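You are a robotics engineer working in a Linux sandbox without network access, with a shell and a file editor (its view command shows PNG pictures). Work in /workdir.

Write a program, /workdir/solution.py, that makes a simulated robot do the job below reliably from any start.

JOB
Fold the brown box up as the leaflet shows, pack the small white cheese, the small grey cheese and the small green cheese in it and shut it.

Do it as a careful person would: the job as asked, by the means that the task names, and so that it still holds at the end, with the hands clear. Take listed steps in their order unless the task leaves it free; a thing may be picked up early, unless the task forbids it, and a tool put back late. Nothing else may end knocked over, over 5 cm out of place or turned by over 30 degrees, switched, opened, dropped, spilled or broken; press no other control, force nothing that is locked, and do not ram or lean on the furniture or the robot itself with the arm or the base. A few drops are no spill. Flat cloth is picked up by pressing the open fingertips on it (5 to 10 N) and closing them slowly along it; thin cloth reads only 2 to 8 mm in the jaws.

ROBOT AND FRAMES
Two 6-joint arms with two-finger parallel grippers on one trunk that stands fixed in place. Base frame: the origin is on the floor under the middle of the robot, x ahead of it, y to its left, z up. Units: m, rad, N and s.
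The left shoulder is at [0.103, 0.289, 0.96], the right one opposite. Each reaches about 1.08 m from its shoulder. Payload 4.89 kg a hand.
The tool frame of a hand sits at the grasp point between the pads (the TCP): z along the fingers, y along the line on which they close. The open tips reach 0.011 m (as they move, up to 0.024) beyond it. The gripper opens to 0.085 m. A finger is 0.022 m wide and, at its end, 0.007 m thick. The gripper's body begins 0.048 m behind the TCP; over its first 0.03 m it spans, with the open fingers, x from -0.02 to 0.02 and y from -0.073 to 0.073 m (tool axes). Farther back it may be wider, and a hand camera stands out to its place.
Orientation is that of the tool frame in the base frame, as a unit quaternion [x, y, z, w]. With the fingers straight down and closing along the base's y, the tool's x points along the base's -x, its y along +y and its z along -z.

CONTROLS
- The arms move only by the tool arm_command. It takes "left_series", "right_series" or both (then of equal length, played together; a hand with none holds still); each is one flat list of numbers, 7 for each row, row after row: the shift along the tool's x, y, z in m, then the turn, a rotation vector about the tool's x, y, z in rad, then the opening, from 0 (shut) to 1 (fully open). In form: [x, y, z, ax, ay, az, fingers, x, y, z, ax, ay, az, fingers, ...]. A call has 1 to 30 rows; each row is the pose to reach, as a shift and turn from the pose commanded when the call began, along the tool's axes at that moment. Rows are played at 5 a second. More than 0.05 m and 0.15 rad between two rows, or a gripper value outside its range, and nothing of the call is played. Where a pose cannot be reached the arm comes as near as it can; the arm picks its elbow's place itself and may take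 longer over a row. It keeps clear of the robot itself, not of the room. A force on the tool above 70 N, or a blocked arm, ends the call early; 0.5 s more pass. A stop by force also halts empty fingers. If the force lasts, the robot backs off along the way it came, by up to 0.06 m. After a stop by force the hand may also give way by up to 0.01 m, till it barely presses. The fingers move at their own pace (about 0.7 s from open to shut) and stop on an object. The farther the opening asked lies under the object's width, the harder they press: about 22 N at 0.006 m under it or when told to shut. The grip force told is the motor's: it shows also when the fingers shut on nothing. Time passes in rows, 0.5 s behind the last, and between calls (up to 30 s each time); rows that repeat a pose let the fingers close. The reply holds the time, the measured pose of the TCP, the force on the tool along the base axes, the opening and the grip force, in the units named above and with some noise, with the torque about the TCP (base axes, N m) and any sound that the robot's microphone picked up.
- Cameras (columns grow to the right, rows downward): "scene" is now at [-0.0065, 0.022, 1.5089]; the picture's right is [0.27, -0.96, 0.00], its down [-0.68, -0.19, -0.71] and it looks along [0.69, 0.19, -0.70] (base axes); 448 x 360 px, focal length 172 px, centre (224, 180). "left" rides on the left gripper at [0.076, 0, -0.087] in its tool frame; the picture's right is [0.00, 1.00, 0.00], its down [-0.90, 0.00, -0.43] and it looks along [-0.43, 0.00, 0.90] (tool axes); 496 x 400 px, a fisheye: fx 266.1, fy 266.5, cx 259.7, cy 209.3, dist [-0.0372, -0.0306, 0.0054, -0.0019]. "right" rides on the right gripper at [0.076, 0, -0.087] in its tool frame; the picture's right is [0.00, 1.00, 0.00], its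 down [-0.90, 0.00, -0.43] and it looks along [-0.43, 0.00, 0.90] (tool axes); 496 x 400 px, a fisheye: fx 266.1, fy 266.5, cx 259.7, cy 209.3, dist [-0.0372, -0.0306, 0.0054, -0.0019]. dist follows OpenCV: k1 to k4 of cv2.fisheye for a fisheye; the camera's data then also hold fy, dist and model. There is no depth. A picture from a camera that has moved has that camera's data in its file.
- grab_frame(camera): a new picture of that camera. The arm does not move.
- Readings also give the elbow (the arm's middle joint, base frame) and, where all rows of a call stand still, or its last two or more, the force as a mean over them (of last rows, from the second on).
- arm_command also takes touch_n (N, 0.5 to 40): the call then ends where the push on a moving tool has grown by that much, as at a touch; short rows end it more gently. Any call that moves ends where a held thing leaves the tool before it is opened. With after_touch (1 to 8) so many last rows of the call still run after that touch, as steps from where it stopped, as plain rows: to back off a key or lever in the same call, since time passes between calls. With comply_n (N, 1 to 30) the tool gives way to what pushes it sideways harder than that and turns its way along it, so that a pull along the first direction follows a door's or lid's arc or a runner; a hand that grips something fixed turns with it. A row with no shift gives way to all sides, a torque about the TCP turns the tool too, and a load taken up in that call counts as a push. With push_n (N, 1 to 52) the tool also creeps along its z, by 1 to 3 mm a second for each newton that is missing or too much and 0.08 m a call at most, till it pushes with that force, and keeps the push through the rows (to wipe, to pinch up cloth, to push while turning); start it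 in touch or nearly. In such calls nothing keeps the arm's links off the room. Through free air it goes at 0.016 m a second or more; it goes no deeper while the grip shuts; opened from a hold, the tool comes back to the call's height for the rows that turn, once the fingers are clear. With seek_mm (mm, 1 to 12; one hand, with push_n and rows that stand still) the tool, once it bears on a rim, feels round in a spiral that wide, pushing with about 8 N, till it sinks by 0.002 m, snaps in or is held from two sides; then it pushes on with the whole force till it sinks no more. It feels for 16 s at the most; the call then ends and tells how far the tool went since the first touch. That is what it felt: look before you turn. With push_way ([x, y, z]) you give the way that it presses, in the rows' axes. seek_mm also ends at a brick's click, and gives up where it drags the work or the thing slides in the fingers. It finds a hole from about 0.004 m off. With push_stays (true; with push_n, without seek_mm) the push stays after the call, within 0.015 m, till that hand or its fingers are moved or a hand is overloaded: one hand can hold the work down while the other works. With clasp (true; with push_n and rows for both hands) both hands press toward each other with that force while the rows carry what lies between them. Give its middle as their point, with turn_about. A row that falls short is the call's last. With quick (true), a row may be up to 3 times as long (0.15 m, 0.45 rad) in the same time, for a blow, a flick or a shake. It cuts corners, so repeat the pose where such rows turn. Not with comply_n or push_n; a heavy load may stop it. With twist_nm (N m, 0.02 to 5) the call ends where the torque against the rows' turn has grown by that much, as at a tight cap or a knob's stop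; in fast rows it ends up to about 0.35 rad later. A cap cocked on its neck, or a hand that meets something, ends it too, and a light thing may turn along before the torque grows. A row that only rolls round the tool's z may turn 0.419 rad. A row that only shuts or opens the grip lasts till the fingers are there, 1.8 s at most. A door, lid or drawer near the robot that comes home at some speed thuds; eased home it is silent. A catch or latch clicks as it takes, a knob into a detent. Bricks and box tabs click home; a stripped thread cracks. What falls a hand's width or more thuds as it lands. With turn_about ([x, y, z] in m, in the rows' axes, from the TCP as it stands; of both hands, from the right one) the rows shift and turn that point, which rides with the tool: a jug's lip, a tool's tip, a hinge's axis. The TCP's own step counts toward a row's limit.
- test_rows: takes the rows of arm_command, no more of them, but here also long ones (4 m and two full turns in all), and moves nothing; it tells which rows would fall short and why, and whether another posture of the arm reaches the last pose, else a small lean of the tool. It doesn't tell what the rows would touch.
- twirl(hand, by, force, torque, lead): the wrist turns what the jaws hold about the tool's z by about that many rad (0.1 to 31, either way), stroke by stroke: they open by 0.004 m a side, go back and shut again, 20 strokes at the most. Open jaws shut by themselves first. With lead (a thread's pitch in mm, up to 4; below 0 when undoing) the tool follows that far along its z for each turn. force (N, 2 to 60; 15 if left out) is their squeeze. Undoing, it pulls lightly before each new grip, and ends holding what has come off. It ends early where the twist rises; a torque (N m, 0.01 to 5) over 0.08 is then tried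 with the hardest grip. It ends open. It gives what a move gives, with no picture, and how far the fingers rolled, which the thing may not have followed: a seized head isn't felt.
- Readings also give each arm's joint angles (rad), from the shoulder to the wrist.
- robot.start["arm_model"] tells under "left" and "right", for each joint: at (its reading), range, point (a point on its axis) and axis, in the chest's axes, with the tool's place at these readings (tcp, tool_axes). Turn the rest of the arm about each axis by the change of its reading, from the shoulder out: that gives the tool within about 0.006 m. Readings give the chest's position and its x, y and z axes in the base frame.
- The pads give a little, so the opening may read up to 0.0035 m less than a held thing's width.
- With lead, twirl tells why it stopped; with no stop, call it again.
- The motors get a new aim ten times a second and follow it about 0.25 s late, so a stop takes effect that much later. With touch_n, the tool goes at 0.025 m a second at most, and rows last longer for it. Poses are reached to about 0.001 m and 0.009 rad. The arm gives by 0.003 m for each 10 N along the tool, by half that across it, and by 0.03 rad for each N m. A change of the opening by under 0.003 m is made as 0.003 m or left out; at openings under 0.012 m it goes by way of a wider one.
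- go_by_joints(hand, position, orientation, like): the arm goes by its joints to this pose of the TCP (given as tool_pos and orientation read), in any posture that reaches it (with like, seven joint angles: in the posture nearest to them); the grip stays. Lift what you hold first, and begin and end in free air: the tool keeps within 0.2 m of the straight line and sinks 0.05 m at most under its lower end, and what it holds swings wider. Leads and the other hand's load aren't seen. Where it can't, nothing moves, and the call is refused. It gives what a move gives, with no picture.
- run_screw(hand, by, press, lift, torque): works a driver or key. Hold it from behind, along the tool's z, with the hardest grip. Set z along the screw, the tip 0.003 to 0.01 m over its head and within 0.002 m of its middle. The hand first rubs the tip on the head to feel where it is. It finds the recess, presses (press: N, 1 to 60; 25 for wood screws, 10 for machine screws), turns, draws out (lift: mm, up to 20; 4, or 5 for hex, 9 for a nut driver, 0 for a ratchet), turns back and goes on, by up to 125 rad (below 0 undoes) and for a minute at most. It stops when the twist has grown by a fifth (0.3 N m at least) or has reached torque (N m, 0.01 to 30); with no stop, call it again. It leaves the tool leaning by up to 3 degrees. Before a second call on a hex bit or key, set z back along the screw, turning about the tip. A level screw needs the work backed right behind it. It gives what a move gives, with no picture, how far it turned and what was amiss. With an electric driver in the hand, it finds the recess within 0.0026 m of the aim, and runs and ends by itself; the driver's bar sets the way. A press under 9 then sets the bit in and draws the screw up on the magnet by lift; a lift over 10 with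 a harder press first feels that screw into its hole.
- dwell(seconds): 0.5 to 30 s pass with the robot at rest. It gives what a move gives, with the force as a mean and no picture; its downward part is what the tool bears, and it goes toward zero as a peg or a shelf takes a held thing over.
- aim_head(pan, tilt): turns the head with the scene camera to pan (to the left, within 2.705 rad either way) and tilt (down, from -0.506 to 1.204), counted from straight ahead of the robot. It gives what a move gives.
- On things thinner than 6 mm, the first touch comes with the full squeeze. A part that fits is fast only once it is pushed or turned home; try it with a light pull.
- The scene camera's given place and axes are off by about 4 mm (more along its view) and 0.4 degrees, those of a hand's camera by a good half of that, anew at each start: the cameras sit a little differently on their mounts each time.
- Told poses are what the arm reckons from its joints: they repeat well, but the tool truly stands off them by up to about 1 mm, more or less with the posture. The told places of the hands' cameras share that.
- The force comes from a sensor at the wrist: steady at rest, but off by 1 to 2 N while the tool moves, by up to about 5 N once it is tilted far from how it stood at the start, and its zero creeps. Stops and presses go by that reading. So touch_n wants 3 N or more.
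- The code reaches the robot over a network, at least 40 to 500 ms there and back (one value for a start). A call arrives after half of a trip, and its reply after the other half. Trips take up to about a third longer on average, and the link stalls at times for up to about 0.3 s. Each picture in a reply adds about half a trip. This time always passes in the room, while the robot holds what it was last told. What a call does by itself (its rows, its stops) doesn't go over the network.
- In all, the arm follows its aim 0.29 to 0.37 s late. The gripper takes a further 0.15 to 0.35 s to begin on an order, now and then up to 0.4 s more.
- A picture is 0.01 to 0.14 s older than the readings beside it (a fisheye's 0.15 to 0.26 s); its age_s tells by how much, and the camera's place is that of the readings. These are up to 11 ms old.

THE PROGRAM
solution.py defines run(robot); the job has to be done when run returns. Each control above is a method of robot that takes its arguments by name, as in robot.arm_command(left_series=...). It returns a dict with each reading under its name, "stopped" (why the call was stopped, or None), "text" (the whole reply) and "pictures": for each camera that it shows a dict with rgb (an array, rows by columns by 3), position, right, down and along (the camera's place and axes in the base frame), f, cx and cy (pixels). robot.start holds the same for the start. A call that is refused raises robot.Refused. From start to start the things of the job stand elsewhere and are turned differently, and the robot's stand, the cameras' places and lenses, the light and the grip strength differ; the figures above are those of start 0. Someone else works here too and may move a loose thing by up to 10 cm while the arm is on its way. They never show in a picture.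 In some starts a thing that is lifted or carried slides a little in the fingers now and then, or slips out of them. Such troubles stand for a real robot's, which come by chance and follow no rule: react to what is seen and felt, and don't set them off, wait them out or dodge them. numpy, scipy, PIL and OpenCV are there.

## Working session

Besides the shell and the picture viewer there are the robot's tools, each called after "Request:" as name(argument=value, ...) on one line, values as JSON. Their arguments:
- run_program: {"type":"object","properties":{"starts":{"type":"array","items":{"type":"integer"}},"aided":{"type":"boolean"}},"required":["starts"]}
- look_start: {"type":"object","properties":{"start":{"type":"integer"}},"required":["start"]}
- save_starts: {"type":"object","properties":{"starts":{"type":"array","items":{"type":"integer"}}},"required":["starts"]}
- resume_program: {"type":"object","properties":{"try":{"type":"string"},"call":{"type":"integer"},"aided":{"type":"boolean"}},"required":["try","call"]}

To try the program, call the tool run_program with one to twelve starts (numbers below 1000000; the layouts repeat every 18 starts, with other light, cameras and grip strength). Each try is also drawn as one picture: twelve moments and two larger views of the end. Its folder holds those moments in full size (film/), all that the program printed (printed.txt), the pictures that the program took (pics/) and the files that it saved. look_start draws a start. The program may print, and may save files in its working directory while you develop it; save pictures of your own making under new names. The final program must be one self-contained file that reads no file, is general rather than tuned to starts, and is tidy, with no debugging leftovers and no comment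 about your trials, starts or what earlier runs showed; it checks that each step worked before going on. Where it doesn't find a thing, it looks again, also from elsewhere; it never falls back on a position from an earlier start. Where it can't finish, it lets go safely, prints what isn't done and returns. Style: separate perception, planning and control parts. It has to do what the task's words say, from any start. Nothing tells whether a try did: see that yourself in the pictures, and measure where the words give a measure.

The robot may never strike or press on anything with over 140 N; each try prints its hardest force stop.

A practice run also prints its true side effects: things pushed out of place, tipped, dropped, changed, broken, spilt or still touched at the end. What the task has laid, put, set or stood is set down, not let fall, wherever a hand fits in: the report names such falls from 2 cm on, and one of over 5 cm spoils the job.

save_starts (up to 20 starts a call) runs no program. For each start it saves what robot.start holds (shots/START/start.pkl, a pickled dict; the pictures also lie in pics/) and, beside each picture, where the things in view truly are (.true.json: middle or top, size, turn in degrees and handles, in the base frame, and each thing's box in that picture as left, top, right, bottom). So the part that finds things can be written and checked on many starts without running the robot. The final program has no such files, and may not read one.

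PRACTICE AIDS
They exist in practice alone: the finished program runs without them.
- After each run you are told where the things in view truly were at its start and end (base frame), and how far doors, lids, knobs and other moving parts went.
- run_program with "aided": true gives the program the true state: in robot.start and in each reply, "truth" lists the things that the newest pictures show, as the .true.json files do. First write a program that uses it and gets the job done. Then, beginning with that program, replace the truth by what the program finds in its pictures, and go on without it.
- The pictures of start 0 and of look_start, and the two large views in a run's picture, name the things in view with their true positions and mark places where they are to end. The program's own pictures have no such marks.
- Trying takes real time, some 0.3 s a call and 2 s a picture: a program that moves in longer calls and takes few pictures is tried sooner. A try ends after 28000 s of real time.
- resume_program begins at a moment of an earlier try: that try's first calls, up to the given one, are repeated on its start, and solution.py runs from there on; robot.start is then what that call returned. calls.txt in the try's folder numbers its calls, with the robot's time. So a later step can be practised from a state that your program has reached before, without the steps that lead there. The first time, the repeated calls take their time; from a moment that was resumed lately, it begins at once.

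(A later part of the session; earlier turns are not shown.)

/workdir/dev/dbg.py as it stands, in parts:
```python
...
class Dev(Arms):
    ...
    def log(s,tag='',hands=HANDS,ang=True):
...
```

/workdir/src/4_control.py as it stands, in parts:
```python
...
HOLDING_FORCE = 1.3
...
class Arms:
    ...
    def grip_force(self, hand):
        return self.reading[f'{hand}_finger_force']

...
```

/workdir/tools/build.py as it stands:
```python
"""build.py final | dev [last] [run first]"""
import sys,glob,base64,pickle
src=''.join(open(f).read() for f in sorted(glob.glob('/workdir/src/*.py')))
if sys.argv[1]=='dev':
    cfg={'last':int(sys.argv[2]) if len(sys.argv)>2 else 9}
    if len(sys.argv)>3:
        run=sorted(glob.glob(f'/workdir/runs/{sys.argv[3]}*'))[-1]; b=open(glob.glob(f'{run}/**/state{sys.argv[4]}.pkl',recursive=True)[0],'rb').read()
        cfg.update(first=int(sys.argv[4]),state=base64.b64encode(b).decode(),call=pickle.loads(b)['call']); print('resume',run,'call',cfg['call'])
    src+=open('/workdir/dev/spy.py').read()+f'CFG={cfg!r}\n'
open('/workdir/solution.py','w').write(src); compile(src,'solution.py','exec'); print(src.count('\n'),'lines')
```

```bash
cd /workdir && python3 tools/build.py final; cat runs/050_start55/log.txt | sed -E 's/(Rs|Ls|Rfe|fw|Rbe|Lbe|Lfe|Rw|Lw|wt|iw)=-?[0-9]+ ?//g' | cut -c1-170
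```

```text
1372 lines
== 8 pack the cheeses (after call 243, real 0)
#244 476.4 pick_cheese:1210 |R(221.2 331.2 239.0) F(1 -0 -0) g85/0.0 | lid=15 flap=47 B(0.4 -0.4) 0.3
#245 480.0 pick_cheese:1213 |L(28.4 -124.9 99.3) F(0 -2 -0) g85/0.0 | bw=41 flap=47 B(0.4 -0.2) 0.3
  CHEESE white (0.715 0.031) true [0.716, 0.028, 0.749] err (-1.2 2.7)
#247 482.2 grip_cheese:1074 |L(26.1 -125.7 30.9) F(0 -1 -1) g76/0.0 | bw=41 flap=47 B(0.4 -0.2) 0.3
#248 483.7 grip_cheese:1075 touch_n=4 |L(26.0 -125.3 12.0) F(0 -1 -0) g76/0.0 | bw=41 flap=47 B(0.4 -0.2) 0.3
#249 485.7 grip_cheese:1078 |L(25.4 -124.3 6.8) F(0 -0 -0) g57/0.0 | bw=41 flap=47 B(0.4 -0.2) 0.3
#250 487.2 grip_cheese:1079 |L(25.4 -124.1 5.9) F(0 -1 -0) g52/2.2 | bw=41 flap=47 B(0.4 -0.2) 0.3
#251 491.4 carry_cheese:1098 |L(-41.8 -10.8 49.7) F(1 -1 -1) g52/2.4 | bw=41 B(0.4 -0.2) 0.3
#252 492.4 carry_cheese:1101 |L(-41.7 -10.6 24.6) F(-0 -2 -1) g52/1.9 | bw=41 B(0.4 -0.2) 0.3
#253 494.1 set_down:814 touch_n=3 |L(-41.7 -10.5 8.0) F(0 0 -1) g52/3.0 | bw=41 B(0.4 -0.2) 0.3
#254 495.9 carry_cheese:1103 |L(-41.2 -10.5 10.7) F(0 0 -1) g63/0.0 | bw=41 B(0.4 -0.2) 0.3
#255 497.1 carry_cheese:1104 |L(-41.0 -10.7 90.7) F(-1 -1 -2) g63/0.0 | bw=41 B(0.4 -0.2) 0.3
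#256 499.3 locate_box:1196 |L(19.8 -119.8 215.6) F(-0 -1 -2) g85/0.3 | flap=47 B(0.4 -0.3) 0.3
  FIT False before B(0.4 -0.3) 0.3 after B(1.2 -0.1) 0.3 
  CHEESE white (0.782 -0.084) true [0.784, -0.085, 0.752] err (-1.6 0.7)
#258 500.6 pick_cheese:1210 |R(221.9 331.7 239.0) F(1 0 -0) g85/0.0 | flap=47 B(1.2 -0.1) 0.3
#259 504.0 pick_cheese:1213 |L(-168.6 -460.6 100.7) F(-0 -1 -1) g85/0.1 | bw=41 lid=15 flap=47 B(1.2 -0.1) 0.3
  CHEESE grey (0.920 0.364) true [0.921, 0.363, 0.749] err (-1.4 0.7)
#261 506.1 grip_cheese:1074 |L(-168.5 -462.4 31.0) F(0 -0 -0) g76/0.0 | bw=41 lid=15 flap=47 B(1.2 -0.1) 0.3
#262 507.6 grip_cheese:1075 touch_n=4 |L(-168.2 -462.4 13.0) F(0 -1 -1) g76/0.1 | bw=41 lid=15 flap=47 B(1.2 -0.1) 0.3
#263 509.6 grip_cheese:1078 |L(-169.3 -462.4 7.8) F(1 -1 -1) g57/0.0 | bw=41 lid=15 flap=47 B(1.2 -0.1) 0.3
#264 511.2 grip_cheese:1079 |L(-169.5 -462.4 6.9) F(0 -1 -2) g52/2.0 | bw=41 lid=15 flap=47 B(1.2 -0.1) 0.3
#265 515.4 carry_cheese:1098 |L(36.6 -9.7 51.1) F(0 -1 -2) g52/1.3 | bw=41 B(1.2 -0.0) 0.3
#266 516.4 carry_cheese:1101 |L(36.3 -10.1 24.2) F(1 -1 -1) g52/1.9 | bw=41 B(1.2 -0.0) 0.3
#267 518.1 set_down:814 touch_n=3 |L(36.3 -9.9 8.4) F(0 -0 -1) g53/3.0 | bw=41 B(1.2 -0.0) 0.3
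#268 519.9 carry_cheese:1103 |L(36.7 -9.9 11.0) F(0 -0 -1) g64/0.0 | bw=41 B(1.2 -0.0) 0.3
#269 521.1 carry_cheese:1104 |L(36.8 -9.8 91.5) F(-0 -1 -1) g64/0.1 | bw=41 B(1.2 -0.0) 0.3
#270 523.3 locate_box:1196 |L(20.4 -120.6 214.4) F(-0 -0 -1) g85/0.0 | flap=47 B(1.2 -0.1) 0.3
  FIT False before B(1.2 -0.1) 0.3 after B(0.9 -0.3) 0.3 
  CHEESE grey (0.704 -0.083) true [0.705, -0.084, 0.752] err (-1.1 0.7)
#272 524.6 pick_cheese:1210 |R(221.6 331.4 238.8) F(2 -0 0) g85/0.1 | flap=47 B(0.9 -0.3) 0.3
#273 527.6 pick_cheese:1213 |L(-178.3 -349.2 99.6) F(-0 -1 -1) g85/0.0 | lid=15 flap=47 B(0.9 -0.1) 0.3
  CHEESE green (0.926 0.251) true [0.927, 0.251, 0.749] err (-1.0 0.4)
#275 529.8 grip_cheese:1074 |L(-178.0 -349.8 29.9) F(-0 -0 -0) g76/0.1 | lid=15 flap=47 B(0.9 -0.1) 0.3
#276 531.3 grip_cheese:1075 touch_n=4 |L(-178.0 -349.9 11.8) F(0 -1 -1) g76/0.1 | lid=15 flap=47 B(0.9 -0.1) 0.3
#277 533.1 grip_cheese:1078 |L(-179.1 -349.7 6.6) F(0 -1 -0) g57/0.0 | lid=15 flap=47 B(0.9 -0.1) 0.3
#278 534.9 grip_cheese:1079 |L(-179.3 -349.7 5.6) F(0 -1 -0) g52/2.0 | lid=15 flap=47 B(0.9 -0.1) 0.3
#279 540.1 carry_cheese:1098 |L(0.4 43.5 50.3) F(0 -1 -1) g52/1.4 | bw=41 lid=15 B(0.9 -0.2) 0.3
#280 541.0 carry_cheese:1101 |L(0.2 43.4 24.0) F(-0 -1 0) g52/1.8 | bw=41 lid=15 B(0.9 -0.2) 0.3
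#281 542.8 set_down:814 touch_n=3 |L(0.1 43.2 7.3) F(0 -1 -0) g52/2.8 | bw=41 lid=15 B(0.9 -0.2) 0.3
#282 544.6 carry_cheese:1103 |L(0.2 42.7 10.1) F(0 -1 0) g63/0.0 | bw=41 lid=15 B(0.9 -0.2) 0.3
#283 545.8 carry_cheese:1104 |L(0.7 42.5 90.5) F(-0 -1 -0) g63/0.1 | bw=41 lid=15 B(0.9 -0.2) 0.3
#284 550.0 locate_box:1196 |L(20.2 -119.9 215.0) F(0 -1 -0) g85/0.1 | flap=47 B(0.9 -0.3) 0.3
  FIT False before B(0.9 -0.3) 0.3 after B(0.9 -0.2) 0.4 
  CHEESE green (0.739 -0.139) true [0.739, -0.138, 0.752] err (-0.1 -0.5)
== 9 shut the box (after call 285, real 81)
#286 554.4 shut_lid:1052 |L(-0.2 -109.8 104.1) F(1 -0 0) g85/0.0 |R(-2.7 353.4 65.0) F(1 2 -5) g85/0.0 | lid=15 flap=47 B(0.9 -0.2) 0.4
#287 555.8 shut_lid:1053 |L(-0.3 -92.1 25.6) F(1 -1 -0) g85/0.0 |R(-2.1 266.0 52.5) F(1 2 -5) g85/0.1 | lid=14 flap=47 B(0.9 0.8) 0.4
#288 557.8 shut_lid:1054 |R(-0.6 116.8 95.9) F(0 2 -4) g85/0.1 | bw=80 lid=22 B(1.3 0.3) 0.4
#289 559.6 shut_lid:1055 |R(-0.7 47.2 64.1) F(1 3 -3) g85/0.4 | bw=91 lid=62 flap=46 B(1.3 -0.0) -0.6
#290 562.1 shut_lid:1057 |L(-0.2 -91.6 108.1) F(0 -0 0) g85/0.1 | bw=91 lid=62 flap=50 B(1.3 -1.0) -0.6
#291 563.0 shut_lid:1060 |L(-0.5 -89.1 92.0) F(1 -3 0) g85/0.2 |R(-0.6 47.3 62.8) F(0 1 -3) g85/0.2 | bw=89 lid=66 flap=61 B(0.9 -0.0) 0.4
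#292 564.2 shut_lid:1060 |L(-0.6 -87.5 79.5) F(0 -3 0) g85/0.1 |R(-0.7 47.2 59.8) F(0 3 -3) g85/0.8 | bw=88 lid=71 flap=72 B(1.3 0.3) 0.4
#293 565.4 shut_lid:1060 |L(-0.5 -80.7 77.5) F(-1 -4 1) g85/0.3 |R(-0.6 47.5 59.5) F(0 4 -3) g85/0.9 | bw=88 lid=72 flap=89 B(1.3 0.3) 0.4
#294 566.4 shut_lid:1060 |L(-0.4 -74.8 77.5) F(-0 -4 1) g85/0.1 |R(-0.4 47.8 59.4) F(1 5 -4) g85/1.0 | bw=87 lid=72 flap=102 B(1.3 -0.0) 0.4
#295 567.4 shut_lid:1060 |L(-0.3 -77.7 64.1) F(-0 -3 1) g85/0.1 |R(-0.0 46.6 55.2) F(1 5 -2) g85/0.4 | bw=87 lid=76 flap=101 B(1.3 -0.0) 0.4
#296 568.4 shut_lid:1060 |L(-0.3 -80.0 56.0) F(-1 -3 1) g85/0.1 |R(-0.2 46.1 51.3) F(1 4 -2) g85/0.6 | bw=87 lid=80 flap=97 B(1.3 -0.0) 0.4
#297 569.8 shut_lid:1061 |R(-0.5 45.3 46.8) F(2 5 2) g86/1.1 | bw=87 lid=83 flap=95 B(1.3 -0.0) 0.4
#298 571.9 shut_lid:1062 |L(-0.7 -110.7 67.7) F(0 -0 -0) g85/0.0 | bw=87 lid=84 flap=92 B(1.3 -0.7) 0.4
#299 573.5 shut_lid:1063 |R(-0.1 43.4 36.5) F(0 0 -1) g85/1.0 | bw=87 lid=91 flap=88 B(1.3 -1.0) 0.4
#300 580.1 shut_lid:1064 seconds=6 | bw=87 lid=92 flap=88 B(1.3 -1.0) 0.4
#301 581.5 shut_lid:1065 |R(-0.7 52.0 47.3) F(1 0 -4) g85/0.0 | bw=87 lid=92 flap=88 B(1.3 -1.0) 0.4
#302 583.1 shut_lid:1066 |R(-0.3 52.2 207.1) F(1 1 -4) g85/0.0 | lid=92 flap=88 B(0.9 -1.2) 0.4
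#303 587.1 locate_box:1196 |L(20.3 -120.3 214.9) F(-0 -1 -0) g85/0.1 |R(19.5 200.2 215.2) F(1 -0 -1) g85/0.1 | bw=87 lid=92 flap=88 B(1.2 -1.2) 0.4
  FIT False before B(1.2 -1.2) 0.4 after B(0.8 -1.3) 0.5 
  FIT False before B(0.8 -1.3) 0.5 after B(0.8 -0.9) 0.4 
  SEEN {'back wall': 88, 'lid': 92, 'flap': 88} true bw=87 lid=92 flap=88 
!! done bw=87 lid=92 flap=88 
```

```bash
cd /workdir && grep -n HOLDING_FORCE src/*.py; for f in runs/04[0-59]_start*/log.txt; do grep roll_inner_wall $f | tail -1 | grep -oE 'g[0-9]+/[0-9.]+' ; done | tr '\n' ' '; echo; for f in runs/04[0-59]_start*/log.txt; do grep -E 'carry_cheese' $f | grep -oE 'g5[0-9]/[0-9.]+' | cut -d/ -f2; done | sort -n | uniq -c | tr '\n' ' '
```

```text
src/4_control.py:6:HOLDING_FORCE = 1.3
src/4_control.py:128:            if self.grip_force(hand) > HOLDING_FORCE and self.gap(hand) > 2:
src/4_control.py:272:    if arms.gap(hand) > 32 or arms.grip_force(hand) < HOLDING_FORCE or hinge.box.local(arms.tip(hand))[2] > 48:
src/4_control.py:385:        if arms.grip_force(hand) > 1.5 * HOLDING_FORCE:
src/4_control.py:404:    if arms.grip_force(hand) < HOLDING_FORCE / 2:
g12/26.5 g11/10.5 g12/8.6 g20/16.1 g21/25.6 g16/18.4 g15/21.5 g12/7.9 g13/11.2 g18/41.5 g9/7.6 g11/10.3 g16/13.6 g15/10.4 g11/9.1 g12/7.8 
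      6 0.0       4 0.1       1 0.2       2 1.0       2 1.1       1 1.2       3 1.3       2 1.4       2 1.5       4 1.6      10 1.7       7 1.8      10 1.9       5 2.0       6 2.1      11 2.2       4 2.3      11 2.4      10 2.5      16 2.6       9 2.7      16 2.8      13 2.9       8 3.0      11 3.1       6 3.2       7 3.3      16 3.4       7 3.5       8 3.6       6 3.7       8 3.8       2 3.9       5 4.0       5 4.1       5 4.2       3 4.3       4 4.4       1 4.5       3 4.6       1 4.7       1 4.8       2 4.9       2 5.0       1 5.1       3 5.2       2 5.3       2 5.4       4 5.6       1 5.7       3 5.8       1 5.9       1 6.0       1 6.1       1 6.5       1 6.7       1 7.0       1 7.1       1 7.2       1 7.3       1 7.6       1 7.9       1 8.4       2 8.7       2 8.8       2 8.9       1 10.3       3 10.5       1 10.6       1 10.8       1 11.2       1 11.5       1 11.6 
```

```bash
cd /workdir && for f in runs/04[59]_start*/log.txt runs/050*/log.txt; do grep -E 'carry_cheese|grip_cheese|set_down' $f | grep -oE 'g[45][0-9]/[0-9.]+' | cut -d/ -f2; done | sort -n | tail -8 | tr '\n' ' '
python3 - <<'EOF'
p='src/4_control.py'; s=open(p).read()
s=s.replace("HOLDING_FORCE = 1.3\n","HOLDING_FORCE, CARRYING_FORCE = 0.65, 1.95\n")
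s=s.replace("> 1.5 * HOLDING_FORCE","> CARRYING_FORCE").replace("< HOLDING_FORCE / 2:","< HOLDING_FORCE:")
s=s.replace("arms.grip_force(hand) < HOLDING_FORCE or hinge","arms.grip_force(hand) < CARRYING_FORCE or hinge")
open(p,'w').write(s)
EOF
python3 tools/build.py final; awk 'length>120' solution.py; grep -n "_FORCE" solution.py; MISS=1 LIM=0.2 timeout 550 python3 tools/dry.py 1,8,11 1 2>&1 | tail; cp solution.py dev/final_051.py; rm -rf dev/src_051; cp -r src dev/src_051
```

```text
5.8 5.9 6.0 6.2 6.3 6.7 6.7 6.7 1372 lines
701:HOLDING_FORCE, CARRYING_FORCE = 0.65, 1.95
823:            if self.grip_force(hand) > HOLDING_FORCE and self.gap(hand) > 2:
967:    if arms.gap(hand) > 32 or arms.grip_force(hand) < CARRYING_FORCE or hinge.box.local(arms.tip(hand))[2] > 48:
1080:        if arms.grip_force(hand) > CARRYING_FORCE:
1099:    if arms.grip_force(hand) < HOLDING_FORCE:
start 1 calls 303 time 533 worst [ 0.1 21.5 39.3] 
start 8 calls 384 time 662 worst [ 0.1 25.2 38.6] 
start 11 calls 384 time 643 worst [ 0.1 21.9 31.9] 
```

```bash
cd /workdir && python3 - <<'EOF'
import glob,re
for f in sorted(glob.glob('runs/04[59]_start*/log.txt')+glob.glob('runs/050*/log.txt')):
    seq=[];out=[]
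    for l in open(f):
        m=re.match(r'#\d+ \S+ (grip_cheese|carry_cheese|set_down).* g(\d+)/([\d.]+)',l)
        if not m: continue
        g,F=int(m[2]),float(m[3])
        if m[1]=='grip_cheese' and g>70:
            if seq: out.append(seq); seq=[]
        elif g<56: seq.append(f"{m[1][0]}{F}")
    out.append(seq)
    print(f[5:16],' | '.join(' '.join(s) for s in out))
EOF
grep -il "dent" runs/*/printed.txt | head; ls runs/049_start55 | head -30
```

```text
045_start36 g0.0 g1.2 g1.2 g5.5 c5.6 c5.7 s5.2 | g0.2 g2.9 g2.3 c2.6 c2.8 s2.6 | g0.1 g0.9 g0.1 g4.2 c4.6 c4.0 s5.1 | g0.1 g1.1 g0.1 g3.6 c4.1 c4.6 s5.7 | g0.1 g3.0 c2.6 c3.4 s3.3
045_start39 g0.1 g1.8 g1.1 g5.8 c5.2 c5.2 s5.8 | g0.0 g1.6 g1.4 g5.1 c5.3 c5.6 s5.2 | g0.0 g1.3 g1.4 g5.3 c5.6 c6.0 s5.4 | g0.1 g1.4 g0.0 g3.4 c3.8 c3.7 s6.2 | g0.2 g1.3 g0.0 g3.1 c3.5 c3.1 s6.3
045_start41 g0.1 g1.2 g1.5 g3.7 c4.1 c3.6 s3.6 | g0.0 g0.8 g0.0 g3.4 c3.5 c3.6 s3.5 | g0.2 g0.8 g0.0 g2.9 c2.6 c3.2 s2.5 | g0.0 g1.1 g0.0 g3.3 c3.4 c3.8 s3.7 | g0.0 g0.7 g1.2 g3.3 c0.1 c0.1 | g0.1 g3.2 c2.7 c2.7 s3.1 | g0.0 g2.1 c1.9 c1.7 s2.6
045_start44 g0.1 g0.8 g0.0 g2.3 c1.9 c2.5 s2.2 | g0.0 g0.4 g0.1 g1.9 g2.3 g6.7 c5.9 c6.7 s6.7 | g0.0 g1.0 g0.0 g3.2 c3.2 c3.1 s3.9 | g0.0 g1.5 g0.0 g4.4 c4.5 c4.9 s4.5 | g0.0 g1.1 g0.1 g4.3 c4.2 c3.8 s4.5 | g0.1 g2.2 c1.3 c1.8 s2.6
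049_start55 g1.5 g4.9 c0.2 c0.0 | g2.2 c0.0 | g0.1 g0.0 g0.1 g0.0 | g1.0 g4.9 c5.4 c4.9 s5.2 | g2.1 c1.7 c1.9 s2.5 | g1.9 g4.6 c4.7 c4.3 s5.2
049_start57 g0.9 g3.3 c3.4 c3.4 s3.7 | g1.0 g3.4 c3.4 c3.5 s2.8 | g0.8 g3.5 c3.6 c3.4 s3.9 | g1.4 g3.5 c0.0 c0.1 | g0.0 g0.1 g0.0 g0.0 | g2.5 c2.2 c2.2 s3.1
050_start55 g2.2 c2.4 c1.9 s3.0 | g2.0 c1.3 c1.9 s3.0 | g2.0 c1.4 c1.8 s2.8
calls.txt
film
film.png
log.txt
pics
printed.txt
shots.pkl
solution.py
state1.pkl
state10.pkl
state2.pkl
state3.pkl
state4.pkl
state5.pkl
state6.pkl
state7.pkl
state8.pkl
state9.pkl
```

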